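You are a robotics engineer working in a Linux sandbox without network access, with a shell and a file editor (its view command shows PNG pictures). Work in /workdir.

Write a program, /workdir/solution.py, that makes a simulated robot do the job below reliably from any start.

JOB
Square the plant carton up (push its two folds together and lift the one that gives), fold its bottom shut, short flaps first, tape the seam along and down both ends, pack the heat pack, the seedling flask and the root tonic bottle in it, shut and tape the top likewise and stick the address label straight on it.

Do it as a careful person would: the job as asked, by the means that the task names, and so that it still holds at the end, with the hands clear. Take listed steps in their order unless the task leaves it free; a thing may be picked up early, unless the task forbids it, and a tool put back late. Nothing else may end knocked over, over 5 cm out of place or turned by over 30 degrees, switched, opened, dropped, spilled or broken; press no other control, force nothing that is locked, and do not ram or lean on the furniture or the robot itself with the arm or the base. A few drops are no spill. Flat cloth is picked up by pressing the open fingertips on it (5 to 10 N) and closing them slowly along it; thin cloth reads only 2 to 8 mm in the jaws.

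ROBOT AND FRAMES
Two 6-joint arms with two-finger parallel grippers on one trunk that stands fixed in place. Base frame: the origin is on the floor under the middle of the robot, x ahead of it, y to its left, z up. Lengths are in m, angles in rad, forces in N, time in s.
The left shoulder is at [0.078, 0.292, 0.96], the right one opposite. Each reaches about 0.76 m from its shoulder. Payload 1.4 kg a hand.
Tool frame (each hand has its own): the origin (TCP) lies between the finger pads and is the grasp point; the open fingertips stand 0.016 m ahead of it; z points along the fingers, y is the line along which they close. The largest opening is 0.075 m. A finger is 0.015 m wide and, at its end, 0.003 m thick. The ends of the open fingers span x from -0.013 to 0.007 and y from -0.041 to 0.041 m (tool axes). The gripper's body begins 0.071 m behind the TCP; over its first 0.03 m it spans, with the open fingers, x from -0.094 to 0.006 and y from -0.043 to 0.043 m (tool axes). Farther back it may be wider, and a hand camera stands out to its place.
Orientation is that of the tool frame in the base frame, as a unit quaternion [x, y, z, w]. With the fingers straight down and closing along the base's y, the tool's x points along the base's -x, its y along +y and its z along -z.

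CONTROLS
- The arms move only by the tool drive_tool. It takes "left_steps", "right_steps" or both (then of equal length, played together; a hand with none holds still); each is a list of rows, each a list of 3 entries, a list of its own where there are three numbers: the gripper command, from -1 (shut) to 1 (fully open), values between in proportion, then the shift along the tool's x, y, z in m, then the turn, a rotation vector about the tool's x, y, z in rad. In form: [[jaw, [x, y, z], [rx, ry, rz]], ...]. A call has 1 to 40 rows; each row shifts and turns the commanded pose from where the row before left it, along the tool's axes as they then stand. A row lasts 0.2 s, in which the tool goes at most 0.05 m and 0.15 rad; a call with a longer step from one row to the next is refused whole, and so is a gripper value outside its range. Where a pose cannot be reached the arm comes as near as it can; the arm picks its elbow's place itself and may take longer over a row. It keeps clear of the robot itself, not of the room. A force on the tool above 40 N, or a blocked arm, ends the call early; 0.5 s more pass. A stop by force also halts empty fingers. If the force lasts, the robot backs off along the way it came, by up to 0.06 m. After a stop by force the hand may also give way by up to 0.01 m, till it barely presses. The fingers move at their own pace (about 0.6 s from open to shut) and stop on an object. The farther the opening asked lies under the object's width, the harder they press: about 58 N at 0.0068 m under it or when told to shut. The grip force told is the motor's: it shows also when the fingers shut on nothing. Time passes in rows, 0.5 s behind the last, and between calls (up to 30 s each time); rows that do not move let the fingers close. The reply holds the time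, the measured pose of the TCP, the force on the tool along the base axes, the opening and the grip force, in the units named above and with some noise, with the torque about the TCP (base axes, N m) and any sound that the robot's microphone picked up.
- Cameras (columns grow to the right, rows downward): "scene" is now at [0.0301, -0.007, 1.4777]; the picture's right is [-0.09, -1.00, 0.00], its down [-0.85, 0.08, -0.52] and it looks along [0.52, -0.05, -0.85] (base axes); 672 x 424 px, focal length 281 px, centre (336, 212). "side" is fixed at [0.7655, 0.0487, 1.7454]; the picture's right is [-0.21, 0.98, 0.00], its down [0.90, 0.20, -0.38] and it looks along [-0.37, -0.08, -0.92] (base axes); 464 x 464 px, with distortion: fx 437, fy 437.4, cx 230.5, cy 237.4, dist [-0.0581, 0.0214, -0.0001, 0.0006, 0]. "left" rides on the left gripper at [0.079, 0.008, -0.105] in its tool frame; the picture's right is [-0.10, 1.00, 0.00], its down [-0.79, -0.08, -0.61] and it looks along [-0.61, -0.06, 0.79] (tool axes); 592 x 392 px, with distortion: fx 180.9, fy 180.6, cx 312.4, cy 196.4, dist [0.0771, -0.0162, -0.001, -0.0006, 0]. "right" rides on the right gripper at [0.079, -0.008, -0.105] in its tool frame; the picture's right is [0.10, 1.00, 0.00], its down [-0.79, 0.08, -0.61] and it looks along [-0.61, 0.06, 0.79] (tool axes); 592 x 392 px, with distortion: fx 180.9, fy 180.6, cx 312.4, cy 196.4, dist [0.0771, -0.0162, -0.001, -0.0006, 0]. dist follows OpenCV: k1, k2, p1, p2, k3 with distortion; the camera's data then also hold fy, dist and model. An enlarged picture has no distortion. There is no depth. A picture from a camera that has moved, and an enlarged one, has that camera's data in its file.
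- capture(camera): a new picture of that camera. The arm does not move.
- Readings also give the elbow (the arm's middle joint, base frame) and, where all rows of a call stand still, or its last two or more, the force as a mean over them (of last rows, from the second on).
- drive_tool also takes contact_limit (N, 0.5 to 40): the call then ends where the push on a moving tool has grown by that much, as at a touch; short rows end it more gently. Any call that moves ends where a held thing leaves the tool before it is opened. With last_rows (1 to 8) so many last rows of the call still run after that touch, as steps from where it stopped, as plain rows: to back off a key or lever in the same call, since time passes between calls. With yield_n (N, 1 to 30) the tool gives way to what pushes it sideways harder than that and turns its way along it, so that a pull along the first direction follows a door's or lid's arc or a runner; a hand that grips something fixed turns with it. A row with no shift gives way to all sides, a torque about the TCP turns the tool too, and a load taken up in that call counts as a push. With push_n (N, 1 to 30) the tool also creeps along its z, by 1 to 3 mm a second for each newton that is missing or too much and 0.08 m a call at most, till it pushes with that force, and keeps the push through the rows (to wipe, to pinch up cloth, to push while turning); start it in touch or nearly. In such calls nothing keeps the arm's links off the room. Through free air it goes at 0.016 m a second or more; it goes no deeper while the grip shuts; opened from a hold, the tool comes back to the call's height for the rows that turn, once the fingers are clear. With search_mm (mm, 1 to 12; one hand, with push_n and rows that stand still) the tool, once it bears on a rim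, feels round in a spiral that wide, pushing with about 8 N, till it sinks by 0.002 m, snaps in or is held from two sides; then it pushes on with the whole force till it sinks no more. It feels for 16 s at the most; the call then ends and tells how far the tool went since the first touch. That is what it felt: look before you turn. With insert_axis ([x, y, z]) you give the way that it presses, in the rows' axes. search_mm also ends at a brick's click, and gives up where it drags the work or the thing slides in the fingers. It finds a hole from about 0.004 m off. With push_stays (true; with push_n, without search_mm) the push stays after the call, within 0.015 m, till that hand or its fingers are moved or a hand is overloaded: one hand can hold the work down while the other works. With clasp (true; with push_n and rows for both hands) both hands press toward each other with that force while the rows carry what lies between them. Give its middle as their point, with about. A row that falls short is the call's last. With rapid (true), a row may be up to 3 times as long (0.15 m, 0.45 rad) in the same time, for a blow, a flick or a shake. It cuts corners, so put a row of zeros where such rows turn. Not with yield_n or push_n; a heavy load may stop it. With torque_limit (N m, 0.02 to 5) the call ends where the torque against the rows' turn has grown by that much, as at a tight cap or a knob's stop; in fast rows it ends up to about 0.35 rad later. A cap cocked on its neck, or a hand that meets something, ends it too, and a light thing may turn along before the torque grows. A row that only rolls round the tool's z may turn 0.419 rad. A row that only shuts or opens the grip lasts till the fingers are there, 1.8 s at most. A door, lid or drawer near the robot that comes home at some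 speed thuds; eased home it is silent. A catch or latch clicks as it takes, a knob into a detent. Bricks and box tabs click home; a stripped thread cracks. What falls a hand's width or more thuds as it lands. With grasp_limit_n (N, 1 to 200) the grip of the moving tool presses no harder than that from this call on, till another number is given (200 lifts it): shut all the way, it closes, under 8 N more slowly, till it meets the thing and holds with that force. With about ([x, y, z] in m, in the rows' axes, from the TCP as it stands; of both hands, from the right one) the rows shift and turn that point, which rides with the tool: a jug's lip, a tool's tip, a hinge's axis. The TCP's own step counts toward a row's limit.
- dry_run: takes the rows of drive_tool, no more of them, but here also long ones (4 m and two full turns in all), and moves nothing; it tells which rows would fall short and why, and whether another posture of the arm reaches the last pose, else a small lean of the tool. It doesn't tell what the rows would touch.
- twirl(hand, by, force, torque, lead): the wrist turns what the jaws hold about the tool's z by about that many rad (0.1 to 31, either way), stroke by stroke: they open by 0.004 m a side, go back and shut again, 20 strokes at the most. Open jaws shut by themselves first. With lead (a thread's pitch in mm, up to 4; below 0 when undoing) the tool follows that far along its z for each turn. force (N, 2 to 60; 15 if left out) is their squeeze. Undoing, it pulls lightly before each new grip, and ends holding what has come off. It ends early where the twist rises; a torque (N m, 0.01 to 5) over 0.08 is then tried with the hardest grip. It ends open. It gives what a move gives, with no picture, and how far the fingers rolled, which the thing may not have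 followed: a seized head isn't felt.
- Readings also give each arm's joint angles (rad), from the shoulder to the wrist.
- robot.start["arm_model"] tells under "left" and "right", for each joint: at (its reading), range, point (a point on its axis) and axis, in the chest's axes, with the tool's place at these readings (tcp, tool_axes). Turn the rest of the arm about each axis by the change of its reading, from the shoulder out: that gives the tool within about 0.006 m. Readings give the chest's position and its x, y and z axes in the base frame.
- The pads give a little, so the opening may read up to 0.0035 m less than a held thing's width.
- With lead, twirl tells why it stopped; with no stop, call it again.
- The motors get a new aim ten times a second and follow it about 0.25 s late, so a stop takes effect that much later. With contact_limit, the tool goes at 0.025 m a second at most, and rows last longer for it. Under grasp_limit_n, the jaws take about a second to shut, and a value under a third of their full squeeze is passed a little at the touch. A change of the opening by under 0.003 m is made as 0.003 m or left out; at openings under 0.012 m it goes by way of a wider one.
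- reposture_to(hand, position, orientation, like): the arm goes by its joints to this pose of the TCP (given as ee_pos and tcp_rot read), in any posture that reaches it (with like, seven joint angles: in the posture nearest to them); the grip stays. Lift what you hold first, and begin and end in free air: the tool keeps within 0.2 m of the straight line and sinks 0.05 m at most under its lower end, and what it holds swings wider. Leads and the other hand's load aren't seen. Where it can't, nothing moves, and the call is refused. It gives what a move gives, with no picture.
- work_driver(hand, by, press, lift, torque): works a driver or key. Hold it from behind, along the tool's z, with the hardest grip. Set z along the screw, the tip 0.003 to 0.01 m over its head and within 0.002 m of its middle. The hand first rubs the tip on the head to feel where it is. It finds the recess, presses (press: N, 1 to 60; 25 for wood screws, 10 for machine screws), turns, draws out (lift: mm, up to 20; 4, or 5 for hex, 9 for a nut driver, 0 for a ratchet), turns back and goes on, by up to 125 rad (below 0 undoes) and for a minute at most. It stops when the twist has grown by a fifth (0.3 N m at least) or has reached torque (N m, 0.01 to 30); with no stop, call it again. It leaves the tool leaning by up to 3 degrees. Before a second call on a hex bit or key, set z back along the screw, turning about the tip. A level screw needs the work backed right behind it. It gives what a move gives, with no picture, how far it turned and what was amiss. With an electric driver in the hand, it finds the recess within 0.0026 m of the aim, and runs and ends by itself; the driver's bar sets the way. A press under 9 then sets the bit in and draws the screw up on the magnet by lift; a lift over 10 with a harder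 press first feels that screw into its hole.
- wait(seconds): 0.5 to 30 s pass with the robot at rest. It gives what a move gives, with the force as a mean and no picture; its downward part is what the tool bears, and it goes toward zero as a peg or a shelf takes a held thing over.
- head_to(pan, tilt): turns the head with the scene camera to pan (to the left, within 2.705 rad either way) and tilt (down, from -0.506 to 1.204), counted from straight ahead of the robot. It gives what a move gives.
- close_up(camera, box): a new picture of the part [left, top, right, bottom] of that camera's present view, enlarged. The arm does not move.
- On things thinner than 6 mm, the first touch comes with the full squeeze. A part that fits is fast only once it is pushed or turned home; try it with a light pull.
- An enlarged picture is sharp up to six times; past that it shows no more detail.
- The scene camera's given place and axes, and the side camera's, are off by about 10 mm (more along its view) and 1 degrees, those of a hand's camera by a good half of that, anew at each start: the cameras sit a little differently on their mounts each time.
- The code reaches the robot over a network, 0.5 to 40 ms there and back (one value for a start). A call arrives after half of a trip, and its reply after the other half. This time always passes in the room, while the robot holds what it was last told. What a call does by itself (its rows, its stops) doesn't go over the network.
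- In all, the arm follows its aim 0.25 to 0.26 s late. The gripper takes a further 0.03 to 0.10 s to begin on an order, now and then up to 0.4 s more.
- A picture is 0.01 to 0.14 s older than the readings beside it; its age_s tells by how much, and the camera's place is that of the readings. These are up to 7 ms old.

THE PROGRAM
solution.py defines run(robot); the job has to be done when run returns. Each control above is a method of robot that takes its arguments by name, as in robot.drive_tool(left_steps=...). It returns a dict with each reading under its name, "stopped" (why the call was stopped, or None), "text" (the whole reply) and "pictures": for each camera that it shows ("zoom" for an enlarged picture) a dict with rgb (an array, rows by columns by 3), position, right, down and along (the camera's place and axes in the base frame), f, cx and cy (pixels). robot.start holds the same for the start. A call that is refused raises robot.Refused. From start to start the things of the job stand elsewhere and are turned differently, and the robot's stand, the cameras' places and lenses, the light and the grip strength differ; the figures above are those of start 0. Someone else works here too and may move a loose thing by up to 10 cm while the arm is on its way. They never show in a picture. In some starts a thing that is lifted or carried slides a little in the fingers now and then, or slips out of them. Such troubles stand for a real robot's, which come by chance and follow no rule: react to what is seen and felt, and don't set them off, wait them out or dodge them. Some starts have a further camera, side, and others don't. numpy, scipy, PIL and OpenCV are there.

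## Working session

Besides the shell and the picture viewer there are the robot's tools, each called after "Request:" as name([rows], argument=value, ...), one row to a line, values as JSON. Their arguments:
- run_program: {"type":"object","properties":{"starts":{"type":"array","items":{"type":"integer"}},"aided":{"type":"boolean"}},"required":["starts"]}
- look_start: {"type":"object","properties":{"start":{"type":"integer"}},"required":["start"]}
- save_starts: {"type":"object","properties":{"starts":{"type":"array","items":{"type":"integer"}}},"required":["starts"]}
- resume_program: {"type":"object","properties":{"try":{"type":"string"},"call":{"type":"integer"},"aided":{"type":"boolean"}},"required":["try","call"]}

Start 0 reads:
time: 0.0
left_ee_pos: [0.2834, 0.1809, 1.0323]
left_tcp_rot: [0.0, 1.0, 0.002, 0.004]
left_contact_force: [-0.2, 0.3, -1.0]
left_wrist_torque: [0.0, -0.04, 0.0]
left_opening: 0.0749
left_gripper_force: 0.0
left_joint angles: [0.422, 0.091, 0.0, 1.52, 1.524, 1.578, 0.422]
left_elbow: [0.0999, 0.282, 1.2231]
right_ee_pos: [0.2696, -0.0496, 0.9868]
right_tcp_rot: [-0.003, 1.0, 0.013, 0.005]
right_contact_force: [0.0, -1.1, -0.1]
right_wrist_torque: [-0.01, -0.01, -0.01]
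right_opening: 0.0749
right_gripper_force: 0.1
right_joint angles: [0.773, 0.3, 0.0, 1.449, 1.365, 1.559, 0.77]
right_elbow: [0.1301, -0.231, 1.2119]
chest position: [-0.0001, -0.0, 0.96]
chest axes: [[1.0, 0.0, 0.0], [0.0, 1.0, 0.0], [0.0, 0.0, 1.0]]
head pan, tilt: [-0.093, 1.025]
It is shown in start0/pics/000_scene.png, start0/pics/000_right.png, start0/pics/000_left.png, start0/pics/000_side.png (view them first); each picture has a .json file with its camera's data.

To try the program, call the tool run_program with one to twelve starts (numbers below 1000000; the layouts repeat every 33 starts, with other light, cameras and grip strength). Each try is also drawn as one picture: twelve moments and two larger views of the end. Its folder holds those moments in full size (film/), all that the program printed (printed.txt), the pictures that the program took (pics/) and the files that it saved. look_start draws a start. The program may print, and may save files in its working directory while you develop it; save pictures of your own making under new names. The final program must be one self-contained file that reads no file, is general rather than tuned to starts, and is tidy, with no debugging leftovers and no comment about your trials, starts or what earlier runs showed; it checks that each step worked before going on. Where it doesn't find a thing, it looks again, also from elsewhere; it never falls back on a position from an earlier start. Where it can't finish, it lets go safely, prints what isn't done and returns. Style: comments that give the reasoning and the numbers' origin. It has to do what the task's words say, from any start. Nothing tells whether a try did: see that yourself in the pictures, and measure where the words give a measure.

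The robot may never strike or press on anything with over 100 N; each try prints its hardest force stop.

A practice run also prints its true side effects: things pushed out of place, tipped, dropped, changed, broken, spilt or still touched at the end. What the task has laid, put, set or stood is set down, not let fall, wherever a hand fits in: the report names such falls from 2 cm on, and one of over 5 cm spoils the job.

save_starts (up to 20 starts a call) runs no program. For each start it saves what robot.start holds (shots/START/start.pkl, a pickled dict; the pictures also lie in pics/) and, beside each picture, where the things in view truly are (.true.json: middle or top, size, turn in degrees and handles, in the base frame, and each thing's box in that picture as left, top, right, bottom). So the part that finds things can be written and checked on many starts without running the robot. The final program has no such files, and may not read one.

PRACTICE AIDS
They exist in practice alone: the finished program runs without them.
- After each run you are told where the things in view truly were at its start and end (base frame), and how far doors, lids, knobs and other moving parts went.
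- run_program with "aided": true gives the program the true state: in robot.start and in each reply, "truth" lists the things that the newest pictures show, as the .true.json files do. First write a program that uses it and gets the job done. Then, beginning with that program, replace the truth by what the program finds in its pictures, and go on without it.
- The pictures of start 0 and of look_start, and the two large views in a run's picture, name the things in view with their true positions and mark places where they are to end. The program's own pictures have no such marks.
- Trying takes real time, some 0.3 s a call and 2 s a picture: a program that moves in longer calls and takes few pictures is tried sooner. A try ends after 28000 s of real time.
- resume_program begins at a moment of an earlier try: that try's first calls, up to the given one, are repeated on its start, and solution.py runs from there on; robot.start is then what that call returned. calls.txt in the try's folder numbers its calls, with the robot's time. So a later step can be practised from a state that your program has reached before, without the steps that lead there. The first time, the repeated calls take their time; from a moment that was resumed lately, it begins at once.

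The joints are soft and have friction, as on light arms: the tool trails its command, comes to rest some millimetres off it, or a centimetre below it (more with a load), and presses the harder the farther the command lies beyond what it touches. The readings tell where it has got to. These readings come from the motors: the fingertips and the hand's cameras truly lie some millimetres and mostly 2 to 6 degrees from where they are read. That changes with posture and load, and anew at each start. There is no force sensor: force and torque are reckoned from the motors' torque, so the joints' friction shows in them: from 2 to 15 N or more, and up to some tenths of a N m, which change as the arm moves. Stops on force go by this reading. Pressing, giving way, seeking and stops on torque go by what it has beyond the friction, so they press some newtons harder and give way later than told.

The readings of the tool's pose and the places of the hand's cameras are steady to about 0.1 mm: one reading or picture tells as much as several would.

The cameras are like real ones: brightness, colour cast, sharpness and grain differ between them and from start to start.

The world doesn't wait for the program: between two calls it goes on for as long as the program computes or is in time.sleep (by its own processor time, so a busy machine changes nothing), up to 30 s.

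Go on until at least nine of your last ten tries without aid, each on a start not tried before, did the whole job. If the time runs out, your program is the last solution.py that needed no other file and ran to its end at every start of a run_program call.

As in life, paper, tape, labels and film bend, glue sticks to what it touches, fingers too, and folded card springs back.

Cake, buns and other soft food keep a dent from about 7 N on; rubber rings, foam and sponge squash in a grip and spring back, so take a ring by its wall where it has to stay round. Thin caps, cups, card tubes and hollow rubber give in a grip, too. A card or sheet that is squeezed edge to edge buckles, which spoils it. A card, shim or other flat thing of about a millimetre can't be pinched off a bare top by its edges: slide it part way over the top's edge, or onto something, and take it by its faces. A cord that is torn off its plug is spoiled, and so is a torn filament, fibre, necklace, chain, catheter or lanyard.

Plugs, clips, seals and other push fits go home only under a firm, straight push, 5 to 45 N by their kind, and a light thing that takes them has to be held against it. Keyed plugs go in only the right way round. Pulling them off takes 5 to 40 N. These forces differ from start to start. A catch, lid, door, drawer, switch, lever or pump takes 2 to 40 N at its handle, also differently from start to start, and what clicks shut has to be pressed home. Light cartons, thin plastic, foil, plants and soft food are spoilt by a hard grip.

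```bash
cd /workdir; ls -laR . | head -60; cat start0/pics/*.json; nproc; free -g; python3 --version
```

```text
.:
total 16
drwxr-xr-x  4 agent agent 4096 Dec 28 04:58 .
drwxr-xr-x 22 root  root  4096 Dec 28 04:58 ..
drwxr-xr-x  2 agent agent 4096 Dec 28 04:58 pics
drwxr-xr-x  3 agent agent 4096 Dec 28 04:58 start0

./pics:
total 8
drwxr-xr-x 2 agent agent 4096 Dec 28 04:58 .
drwxr-xr-x 4 agent agent 4096 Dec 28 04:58 ..

./start0:
total 12
drwxr-xr-x 3 agent agent 4096 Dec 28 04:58 .
drwxr-xr-x 4 agent agent 4096 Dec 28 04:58 ..
drwxr-xr-x 2 agent agent 4096 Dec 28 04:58 pics

./start0/pics:
total 1364
drwxr-xr-x 2 agent agent   4096 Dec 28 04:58 .
drwxr-xr-x 3 agent agent   4096 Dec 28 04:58 ..
-rw-r--r-- 1 agent agent    277 Jan  1  1970 000_left.json
-rw-r--r-- 1 agent agent 325174 Jan  1  1970 000_left.png
-rw-r--r-- 1 agent agent    278 Jan  1  1970 000_right.json
-rw-r--r-- 1 agent agent 333944 Jan  1  1970 000_right.png
-rw-r--r-- 1 agent agent    197 Jan  1  1970 000_scene.json
-rw-r--r-- 1 agent agent 419443 Jan  1  1970 000_scene.png
-rw-r--r-- 1 agent agent    277 Jan  1  1970 000_side.json
-rw-r--r-- 1 agent agent 285458 Jan  1  1970 000_side.png
{"position": [0.2035, 0.1859, 1.1374], "right": [0.0999, 0.995, 0.0053], "down": [0.7811, -0.0817, 0.6191], "along": [0.6164, -0.0577, -0.7853], "f": 180.9, "cx": 312.4, "cy": 196.4, "fy": 180.6, "dist": [0.0771, -0.0162, -0.001, -0.0006, 0], "model": "radial", "age_s": 0.117}{"position": [0.1884, -0.0602, 1.0891], "right": [-0.1006, 0.9946, 0.0253], "down": [0.7791, 0.0629, 0.6236], "along": [0.6187, 0.0824, -0.7814], "f": 180.9, "cx": 312.4, "cy": 196.4, "fy": 180.6, "dist": [0.0771, -0.0162, -0.001, -0.0006, 0], "model": "radial", "age_s": 0.093}{"position": [0.0301, -0.007, 1.4777], "right": [-0.0927, -0.9957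, 0.0], "down": [-0.8503, 0.0792, -0.5203], "along": [0.518, -0.0482, -0.854], "f": 281.0, "cx": 336.0, "cy": 212.0, "age_s": 0.096}{"position": [0.7655, 0.0487, 1.7454], "right": [-0.2124, 0.9772, 0.0], "down": [0.9026, 0.1962, -0.3831], "along": [-0.3743, -0.0814, -0.9237], "f": 437.0, "cx": 230.5, "cy": 237.4, "fy": 437.4, "dist": [-0.0581, 0.0214, -0.0001, 0.0006, 0], "model": "radial", "age_s": 0.106}2
               total        used        free      shared  buff/cache   available
Mem:               3           0           3           0           0           3
Swap:              0           0           0
Python 3.13.15
```

View /workdir/start0/pics/000_scene.png

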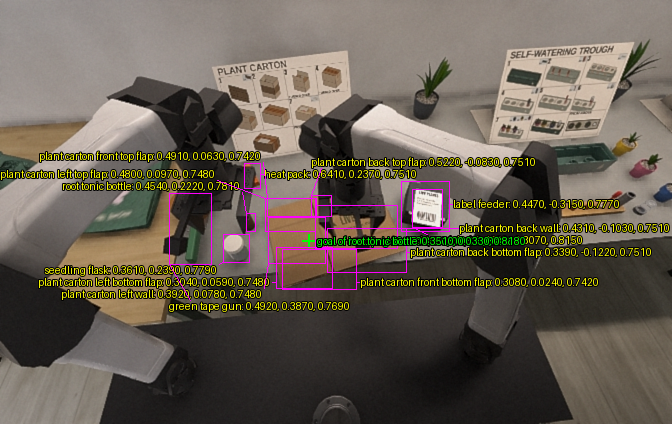

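View /workdir/start0/pics/000_side.png

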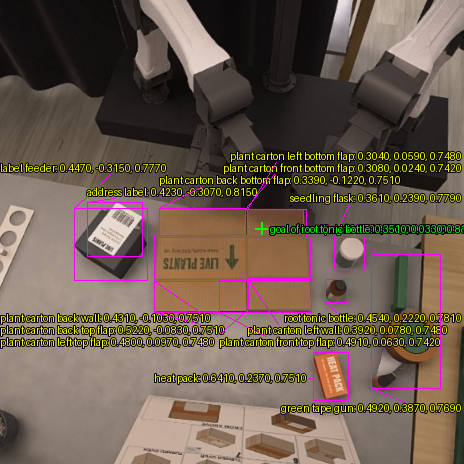

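View /workdir/start0/pics/000_left.png

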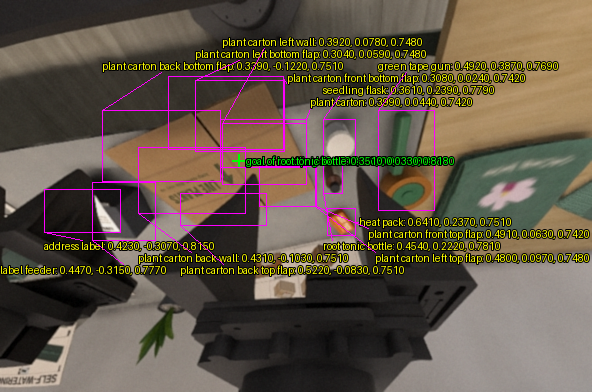

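View /workdir/start0/pics/000_right.png

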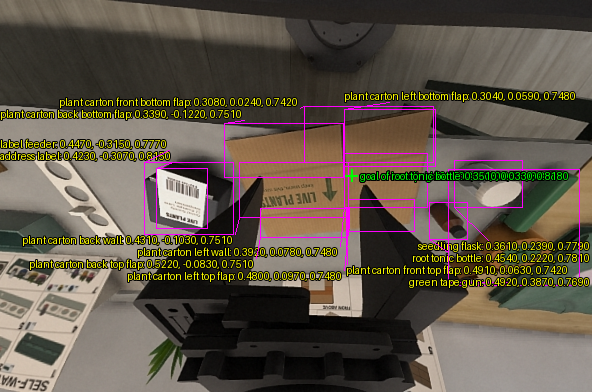

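Request:
save_starts(starts=[0,1,2,3,4,5,6,7,8,9,10,11,12,13,14,15,16,17,18,19])

```text
shots/0: start.pkl, pics/000_scene.true.json, pics/000_right.true.json, pics/000_left.true.json, pics/000_side.true.json
shots/1: start.pkl, pics/000_scene.true.json, pics/000_right.true.json, pics/000_left.true.json, pics/000_side.true.json
shots/2: start.pkl, pics/000_scene.true.json, pics/000_right.true.json, pics/000_left.true.json, pics/000_side.true.json
shots/3: start.pkl, pics/000_scene.true.json, pics/000_right.true.json, pics/000_left.true.json, pics/000_side.true.json
shots/4: start.pkl, pics/000_scene.true.json, pics/000_right.true.json, pics/000_left.true.json, pics/000_side.true.json
shots/5: start.pkl, pics/000_scene.true.json, pics/000_right.true.json, pics/000_left.true.json, pics/000_side.true.json
shots/6: start.pkl, pics/000_scene.true.json, pics/000_right.true.json, pics/000_left.true.json, pics/000_side.true.json
shots/7: start.pkl, pics/000_scene.true.json, pics/000_right.true.json, pics/000_left.true.json, pics/000_side.true.json
shots/8: start.pkl, pics/000_scene.true.json, pics/000_right.true.json, pics/000_left.true.json, pics/000_side.true.json
shots/9: start.pkl, pics/000_scene.true.json, pics/000_right.true.json, pics/000_left.true.json, pics/000_side.true.json
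shots/10: start.pkl, pics/000_scene.true.json, pics/000_right.true.json, pics/000_left.true.json, pics/000_side.true.json
shots/11: start.pkl, pics/000_scene.true.json, pics/000_right.true.json, pics/000_left.true.json, pics/000_side.true.json
shots/12: start.pkl, pics/000_scene.true.json, pics/000_right.true.json, pics/000_left.true.json, pics/000_side.true.json
shots/13: start.pkl, pics/000_scene.true.json, pics/000_right.true.json, pics/000_left.true.json, pics/000_side.true.json
shots/14: start.pkl, pics/000_scene.true.json, pics/000_right.true.json, pics/000_left.true.json, pics/000_side.true.json
shots/15: start.pkl, pics/000_scene.true.json, pics/000_right.true.json, pics/000_left.true.json, pics/000_side.true.json
shots/16: start.pkl, pics/000_scene.true.json, pics/000_right.true.json, pics/000_left.true.json, pics/000_side.true.json
shots/17: start.pkl, pics/000_scene.true.json, pics/000_right.true.json, pics/000_left.true.json, pics/000_side.true.json
shots/18: start.pkl, pics/000_scene.true.json, pics/000_right.true.json, pics/000_left.true.json, pics/000_side.true.json
shots/19: start.pkl, pics/000_scene.true.json, pics/000_right.true.json, pics/000_left.true.json, pics/000_side.true.json
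```

Request:
save_starts(starts=[20,21,22,23,24,25,26,27,28,29,30,31,32,33,34,35])

```text
shots/20: start.pkl, pics/000_scene.true.json, pics/000_right.true.json, pics/000_left.true.json, pics/000_side.true.json
shots/21: start.pkl, pics/000_scene.true.json, pics/000_right.true.json, pics/000_left.true.json, pics/000_side.true.json
shots/22: start.pkl, pics/000_scene.true.json, pics/000_right.true.json, pics/000_left.true.json, pics/000_side.true.json
shots/23: start.pkl, pics/000_scene.true.json, pics/000_right.true.json, pics/000_left.true.json, pics/000_side.true.json
shots/24: start.pkl, pics/000_scene.true.json, pics/000_right.true.json, pics/000_left.true.json, pics/000_side.true.json
shots/25: start.pkl, pics/000_scene.true.json, pics/000_right.true.json, pics/000_left.true.json, pics/000_side.true.json
shots/26: start.pkl, pics/000_scene.true.json, pics/000_right.true.json, pics/000_left.true.json, pics/000_side.true.json
shots/27: start.pkl, pics/000_scene.true.json, pics/000_right.true.json, pics/000_left.true.json, pics/000_side.true.json
shots/28: start.pkl, pics/000_scene.true.json, pics/000_right.true.json, pics/000_left.true.json, pics/000_side.true.json
shots/29: start.pkl, pics/000_scene.true.json, pics/000_right.true.json, pics/000_left.true.json, pics/000_side.true.json
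shots/30: start.pkl, pics/000_scene.true.json, pics/000_right.true.json, pics/000_left.true.json, pics/000_side.true.json
shots/31: start.pkl, pics/000_scene.true.json, pics/000_right.true.json, pics/000_left.true.json, pics/000_side.true.json
shots/32: start.pkl, pics/000_scene.true.json, pics/000_right.true.json, pics/000_left.true.json, pics/000_side.true.json
shots/33: start.pkl, pics/000_scene.true.json, pics/000_right.true.json, pics/000_left.true.json, pics/000_side.true.json
shots/34: start.pkl, pics/000_scene.true.json, pics/000_right.true.json, pics/000_left.true.json, pics/000_side.true.json
shots/35: start.pkl, pics/000_scene.true.json, pics/000_right.true.json, pics/000_left.true.json, pics/000_side.true.json
```

```bash
cd /workdir; ls shots/0 shots/0/pics; cat shots/0/pics/000_scene.true.json; echo; python3 -c "
import pickle
d=pickle.load(open('shots/0/start.pkl','rb'))
for k,v in d.items():
    if k=='pictures': 
        for c,p in v.items(): print(c,{a:(b if a!='rgb' else b.shape) for a,b in p.items()})
    else: print(k,':',v)
"; pip list 2>/dev/null
```

```text
shots/0:
pics
start.pkl

shots/0/pics:
000_left.json
000_left.png
000_left.true.json
000_right.json
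000_right.png
000_right.true.json
000_scene.json
000_scene.png
000_scene.true.json
000_side.json
000_side.png
000_side.true.json
{"time_s": 0.0, "things": [{"name": "plant carton", "centre": [0.399, 0.044, 0.742], "size": [0.22, 0.111, 0.004], "yaw": -78.0, "tilt": 0, "foot_top_z": [0.74, 0.743]}, {"name": "heat pack", "centre": [0.641, 0.237, 0.751], "size": [0.09, 0.05, 0.022], "yaw": 24.0, "tilt": 0, "foot_top_z": [0.74, 0.762], "box": [244, 163, 260, 188]}, {"name": "plant carton inside", "top": [0.351, 0.033, 0.818], "size": [0.208, 0.138], "yaw": -78.0}, {"name": "seedling flask", "centre": [0.361, 0.239, 0.779], "size": [0.053, 0.053, 0.079], "yaw": -95.0, "tilt": 0, "foot_top_z": [0.74, 0.819], "box": [223, 234, 249, 262]}, {"name": "root tonic bottle", "centre": [0.454, 0.222, 0.781], "size": [0.038, 0.038, 0.082], "yaw": 152.0, "tilt": 0, "foot_top_z": [0.74, 0.822], "box": [246, 213, 255, 231]}, {"name": "address label", "centre": [0.423, -0.307, 0.815], "size": [0.076, 0.114, 0.0], "yaw": -109.0, "tilt": 0, "foot_top_z": [0.814, 0.816], "box": [412, 189, 442, 227]}, {"name": "plant carton back bottom flap", "centre": [0.339, -0.122, 0.751], "handles": [[0.317, -0.163, 0.751]], "moves": "turns", "axis": [0.21, -0.98, 0.0], "pivot": [0.376, -0.114, 0.751], "now": 0.0, "shut_open": [90.0, 0.0], "box": [327, 228, 406, 272]}, {"name": "plant carton front bottom flap", "centre": [0.308, 0.024, 0.742], "handles": [[0.271, 0.053, 0.742]], "moves": "turns", "axis": [-0.21, 0.98, 0.0], "pivot": [0.345, 0.032, 0.742], "now": 0.0, "shut_open": [90.0, 0.0], "box": [282, 249, 356, 289]}, {"name": "plant carton left bottom flap", "centre": [0.304, 0.059, 0.748], "handles": [[0.28, 0.03, 0.749]], "moves": "turns", "axis": [0.21, -0.98, 0.03], "pivot": [0.341, 0.067, 0.748],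 "now": 0.0, "shut_open": [90.0, 0.0], "box": [276, 247, 332, 288]}, {"name": "plant carton back wall", "centre": [0.431, -0.103, 0.751], "moves": "turns", "axis": [-0.98, -0.21, 0.0], "pivot": [0.454, -0.21, 0.749], "now": 178.0, "shut_open": [90.0, 0.0], "box": [315, 205, 397, 248]}, {"name": "plant carton left wall", "centre": [0.392, 0.078, 0.748], "moves": "turns", "axis": [-0.98, -0.21, 0.0], "pivot": [0.408, 0.005, 0.749], "now": 2.0, "shut_open": [90.0, 0.0], "box": [268, 217, 325, 263]}, {"name": "plant carton back top flap", "centre": [0.522, -0.083, 0.751], "handles": [[0.551, -0.077, 0.751]], "moves": "turns", "axis": [-0.21, 0.98, 0.0], "pivot": [0.485, -0.091, 0.751], "now": 0.0, "shut_open": [90.0, 0.0], "box": [311, 195, 331, 216]}, {"name": "plant carton front top flap", "centre": [0.491, 0.063, 0.742], "handles": [[0.52, 0.07, 0.742]], "moves": "turns", "axis": [0.21, -0.98, 0.0], "pivot": [0.454, 0.055, 0.742], "now": 0.0, "shut_open": [90.0, 0.0], "box": [267, 198, 316, 216]}, {"name": "plant carton left top flap", "centre": [0.48, 0.097, 0.748], "handles": [[0.509, 0.103, 0.748]], "moves": "turns", "axis": [-0.21, 0.98, -0.03], "pivot": [0.443, 0.089, 0.748], "now": 0.0, "shut_open": [90.0, 0.0], "box": [265, 198, 315, 231]}, {"name": "label feeder", "centre": [0.447, -0.315, 0.777], "size": [0.12, 0.118, 0.075], "yaw": -109.0, "tilt": 0, "foot_top_z": [0.74, 0.815], "box": [401, 181, 449, 231]}, {"name": "green tape gun", "centre": [0.492, 0.387, 0.769], "size": [0.307, 0.125, 0.058], "yaw": 1.0, "tilt": 0, "foot_top_z": [0.74, 0.798], "handles": [[0.399, 0.368, 0.769]], "box": [169, 193, 211, 264]}]}
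stopped : None
text : time: 0.0
left_ee_pos: [0.2834, 0.1809, 1.0323]
left_tcp_rot: [0.0, 1.0, 0.002, 0.004]
left_contact_force: [-0.2, 0.3, -1.0]
left_wrist_torque: [0.0, -0.04, 0.0]
left_opening: 0.0749
left_gripper_force: 0.0
left_joint angles: [0.422, 0.091, 0.0, 1.52, 1.524, 1.578, 0.422]
left_elbow: [0.0999, 0.282, 1.2231]
right_ee_pos: [0.2696, -0.0496, 0.9868]
right_tcp_rot: [-0.003, 1.0, 0.013, 0.005]
right_contact_force: [0.0, -1.1, -0.1]
right_wrist_torque: [-0.01, -0.01, -0.01]
right_opening: 0.0749
right_gripper_force: 0.1
right_joint angles: [0.773, 0.3, 0.0, 1.449, 1.365, 1.559, 0.77]
right_elbow: [0.1301, -0.231, 1.2119]
chest position: [-0.0001, -0.0, 0.96]
chest axes: [[1.0, 0.0, 0.0], [0.0, 1.0, 0.0], [0.0, 0.0, 1.0]]
head pan, tilt: [-0.093, 1.025]
time : 0.0
left_ee_pos : [0.2834, 0.1809, 1.0323]
left_tcp_rot : [0.0, 1.0, 0.002, 0.004]
left_contact_force : [-0.2, 0.3, -1.0]
left_wrist_torque : [0.0, -0.04, 0.0]
left_opening : 0.0749
left_gripper_force : 0.0
left_joint angles : [0.422, 0.091, 0.0, 1.52, 1.524, 1.578, 0.422]
left_elbow : [0.0999, 0.282, 1.2231]
right_ee_pos : [0.2696, -0.0496, 0.9868]
right_tcp_rot : [-0.003, 1.0, 0.013, 0.005]
right_contact_force : [0.0, -1.1, -0.1]
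right_wrist_torque : [-0.01, -0.01, -0.01]
right_opening : 0.0749
right_gripper_force : 0.1
right_joint angles : [0.773, 0.3, 0.0, 1.449, 1.365, 1.559, 0.77]
right_elbow : [0.1301, -0.231, 1.2119]
chest position : [-0.0001, -0.0, 0.96]
chest axes : [[1.0, 0.0, 0.0], [0.0, 1.0, 0.0], [0.0, 0.0, 1.0]]
head pan, tilt : [-0.093, 1.025]
scene {'position': array([ 0.0301, -0.007 ,  1.4777]), 'right': array([-0.0927, -0.9957,  0.    ]), 'down': array([-0.8503,  0.0792, -0.5203]), 'along': array([ 0.518 , -0.0482, -0.854 ]), 'f': 281.0, 'cx': 336.0, 'cy': 212.0, 'age_s': 0.096, 'rgb': (424, 672, 3)}
right {'position': array([ 0.1884, -0.0602,  1.0891]), 'right': array([-0.1006,  0.9946,  0.0253]), 'down': array([0.7791, 0.0629, 0.6236]), 'along': array([ 0.6187,  0.0824, -0.7814]), 'f': 180.9, 'cx': 312.4, 'cy': 196.4, 'fy': 180.6, 'dist': array([ 0.0771, -0.0162, -0.001 , -0.0006,  0.    ]), 'model': 'radial', 'age_s': 0.093, 'rgb': (392, 592, 3)}
left {'position': array([0.2035, 0.1859, 1.1374]), 'right': array([0.0999, 0.995 , 0.0053]), 'down': array([ 0.7811, -0.0817,  0.6191]), 'along': array([ 0.6164, -0.0577, -0.7853]), 'f': 180.9, 'cx': 312.4, 'cy': 196.4, 'fy': 180.6, 'dist': array([ 0.0771, -0.0162, -0.001 , -0.0006,  0.    ]), 'model': 'radial', 'age_s': 0.117, 'rgb': (392, 592, 3)}
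side {'position': array([0.7655, 0.0487, 1.7454]), 'right': array([-0.2124,  0.9772,  0.    ]), 'down': array([ 0.9026,  0.1962, -0.3831]), 'along': array([-0.3743, -0.0814, -0.9237]), 'f': 437.0, 'cx': 230.5, 'cy': 237.4, 'fy': 437.4, 'dist': array([-0.0581,  0.0214, -0.0001,  0.0006,  0.    ]), 'model': 'radial', 'age_s': 0.106, 'rgb': (464, 464, 3)}
arm_model : {'left': {'at': [0.42289, 0.09146, 0.0, 1.51983, 1.52437, 1.57795, 0.42237], 'range': [[-2.58309, 3.01942], [-1.53589, 2.05949], [0.0, 0.0], [0.03491, 3.05433], [-1.53589, 1.53589], [0.03491, 3.10669], [-2.05949, 2.05949]], 'point': [[0.06, 0.3, -0.0409], [0.0782, 0.2918, 0.0], [0.0782, 0.2918, 0.0], [0.1002, 0.2819, 0.2629], [0.3256, 0.1804, 0.313], [0.3621, 0.164, 0.2392], [0.3264, 0.1804, 0.2037]], 'axis': [[0.0, 0.0, -1.0], [0.4104, 0.9119, 0.0], [0.0, 0.0, 0.0], [0.4104, 0.9119, 0.0], [0.4104, 0.9119, 0.0], [0.9119, -0.4104, 0.006], [-0.0084, -0.0041, 1.0]], 'slides': [False, False, False, False, False, False, False], 'tcp': [0.2835, 0.181, 0.0723], 'tool_axes': [[-1.0, 0.0006, -0.0084], [0.0006, 1.0, 0.0041], [0.0084, 0.0041, -1.0]]}, 'right': {'at': [0.7737, 0.30055, 0.0, 1.44932, 1.36485, 1.55945, 0.76917], 'range': [[-2.58309, 3.01942], [-1.53589, 2.05949], [0.0, 0.0], [0.03491, 3.05433], [-1.53589, 1.53589], [0.03491, 3.10669], [-2.05949, 2.05949]], 'point': [[0.06, -0.3, -0.0409], [0.0743, -0.286, 0.0], [0.0743, -0.286, 0.0], [0.1302, -0.2314, 0.2522], [0.3103, -0.0555, 0.2675], [0.34, -0.0265, 0.1946], [0.3121, -0.0531, 0.1583]], 'axis': [[0.0, 0.0, 1.0], [-0.6988, 0.7154, 0.0], [0.0, 0.0, 0.0], [-0.6988, 0.7154, 0.0], [-0.6988, 0.7154, 0.0], [-0.7151, -0.6985, -0.0267], [0.0112, 0.0268, -0.9996]], 'slides': [False, False, False, False, False, False, False], 'tcp': [0.2696, -0.0498, 0.0268], 'tool_axes':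 [[-0.9999, -0.0045, -0.0113], [-0.0048, 0.9996, 0.0268], [0.0112, 0.0268, -0.9996]]}}
```

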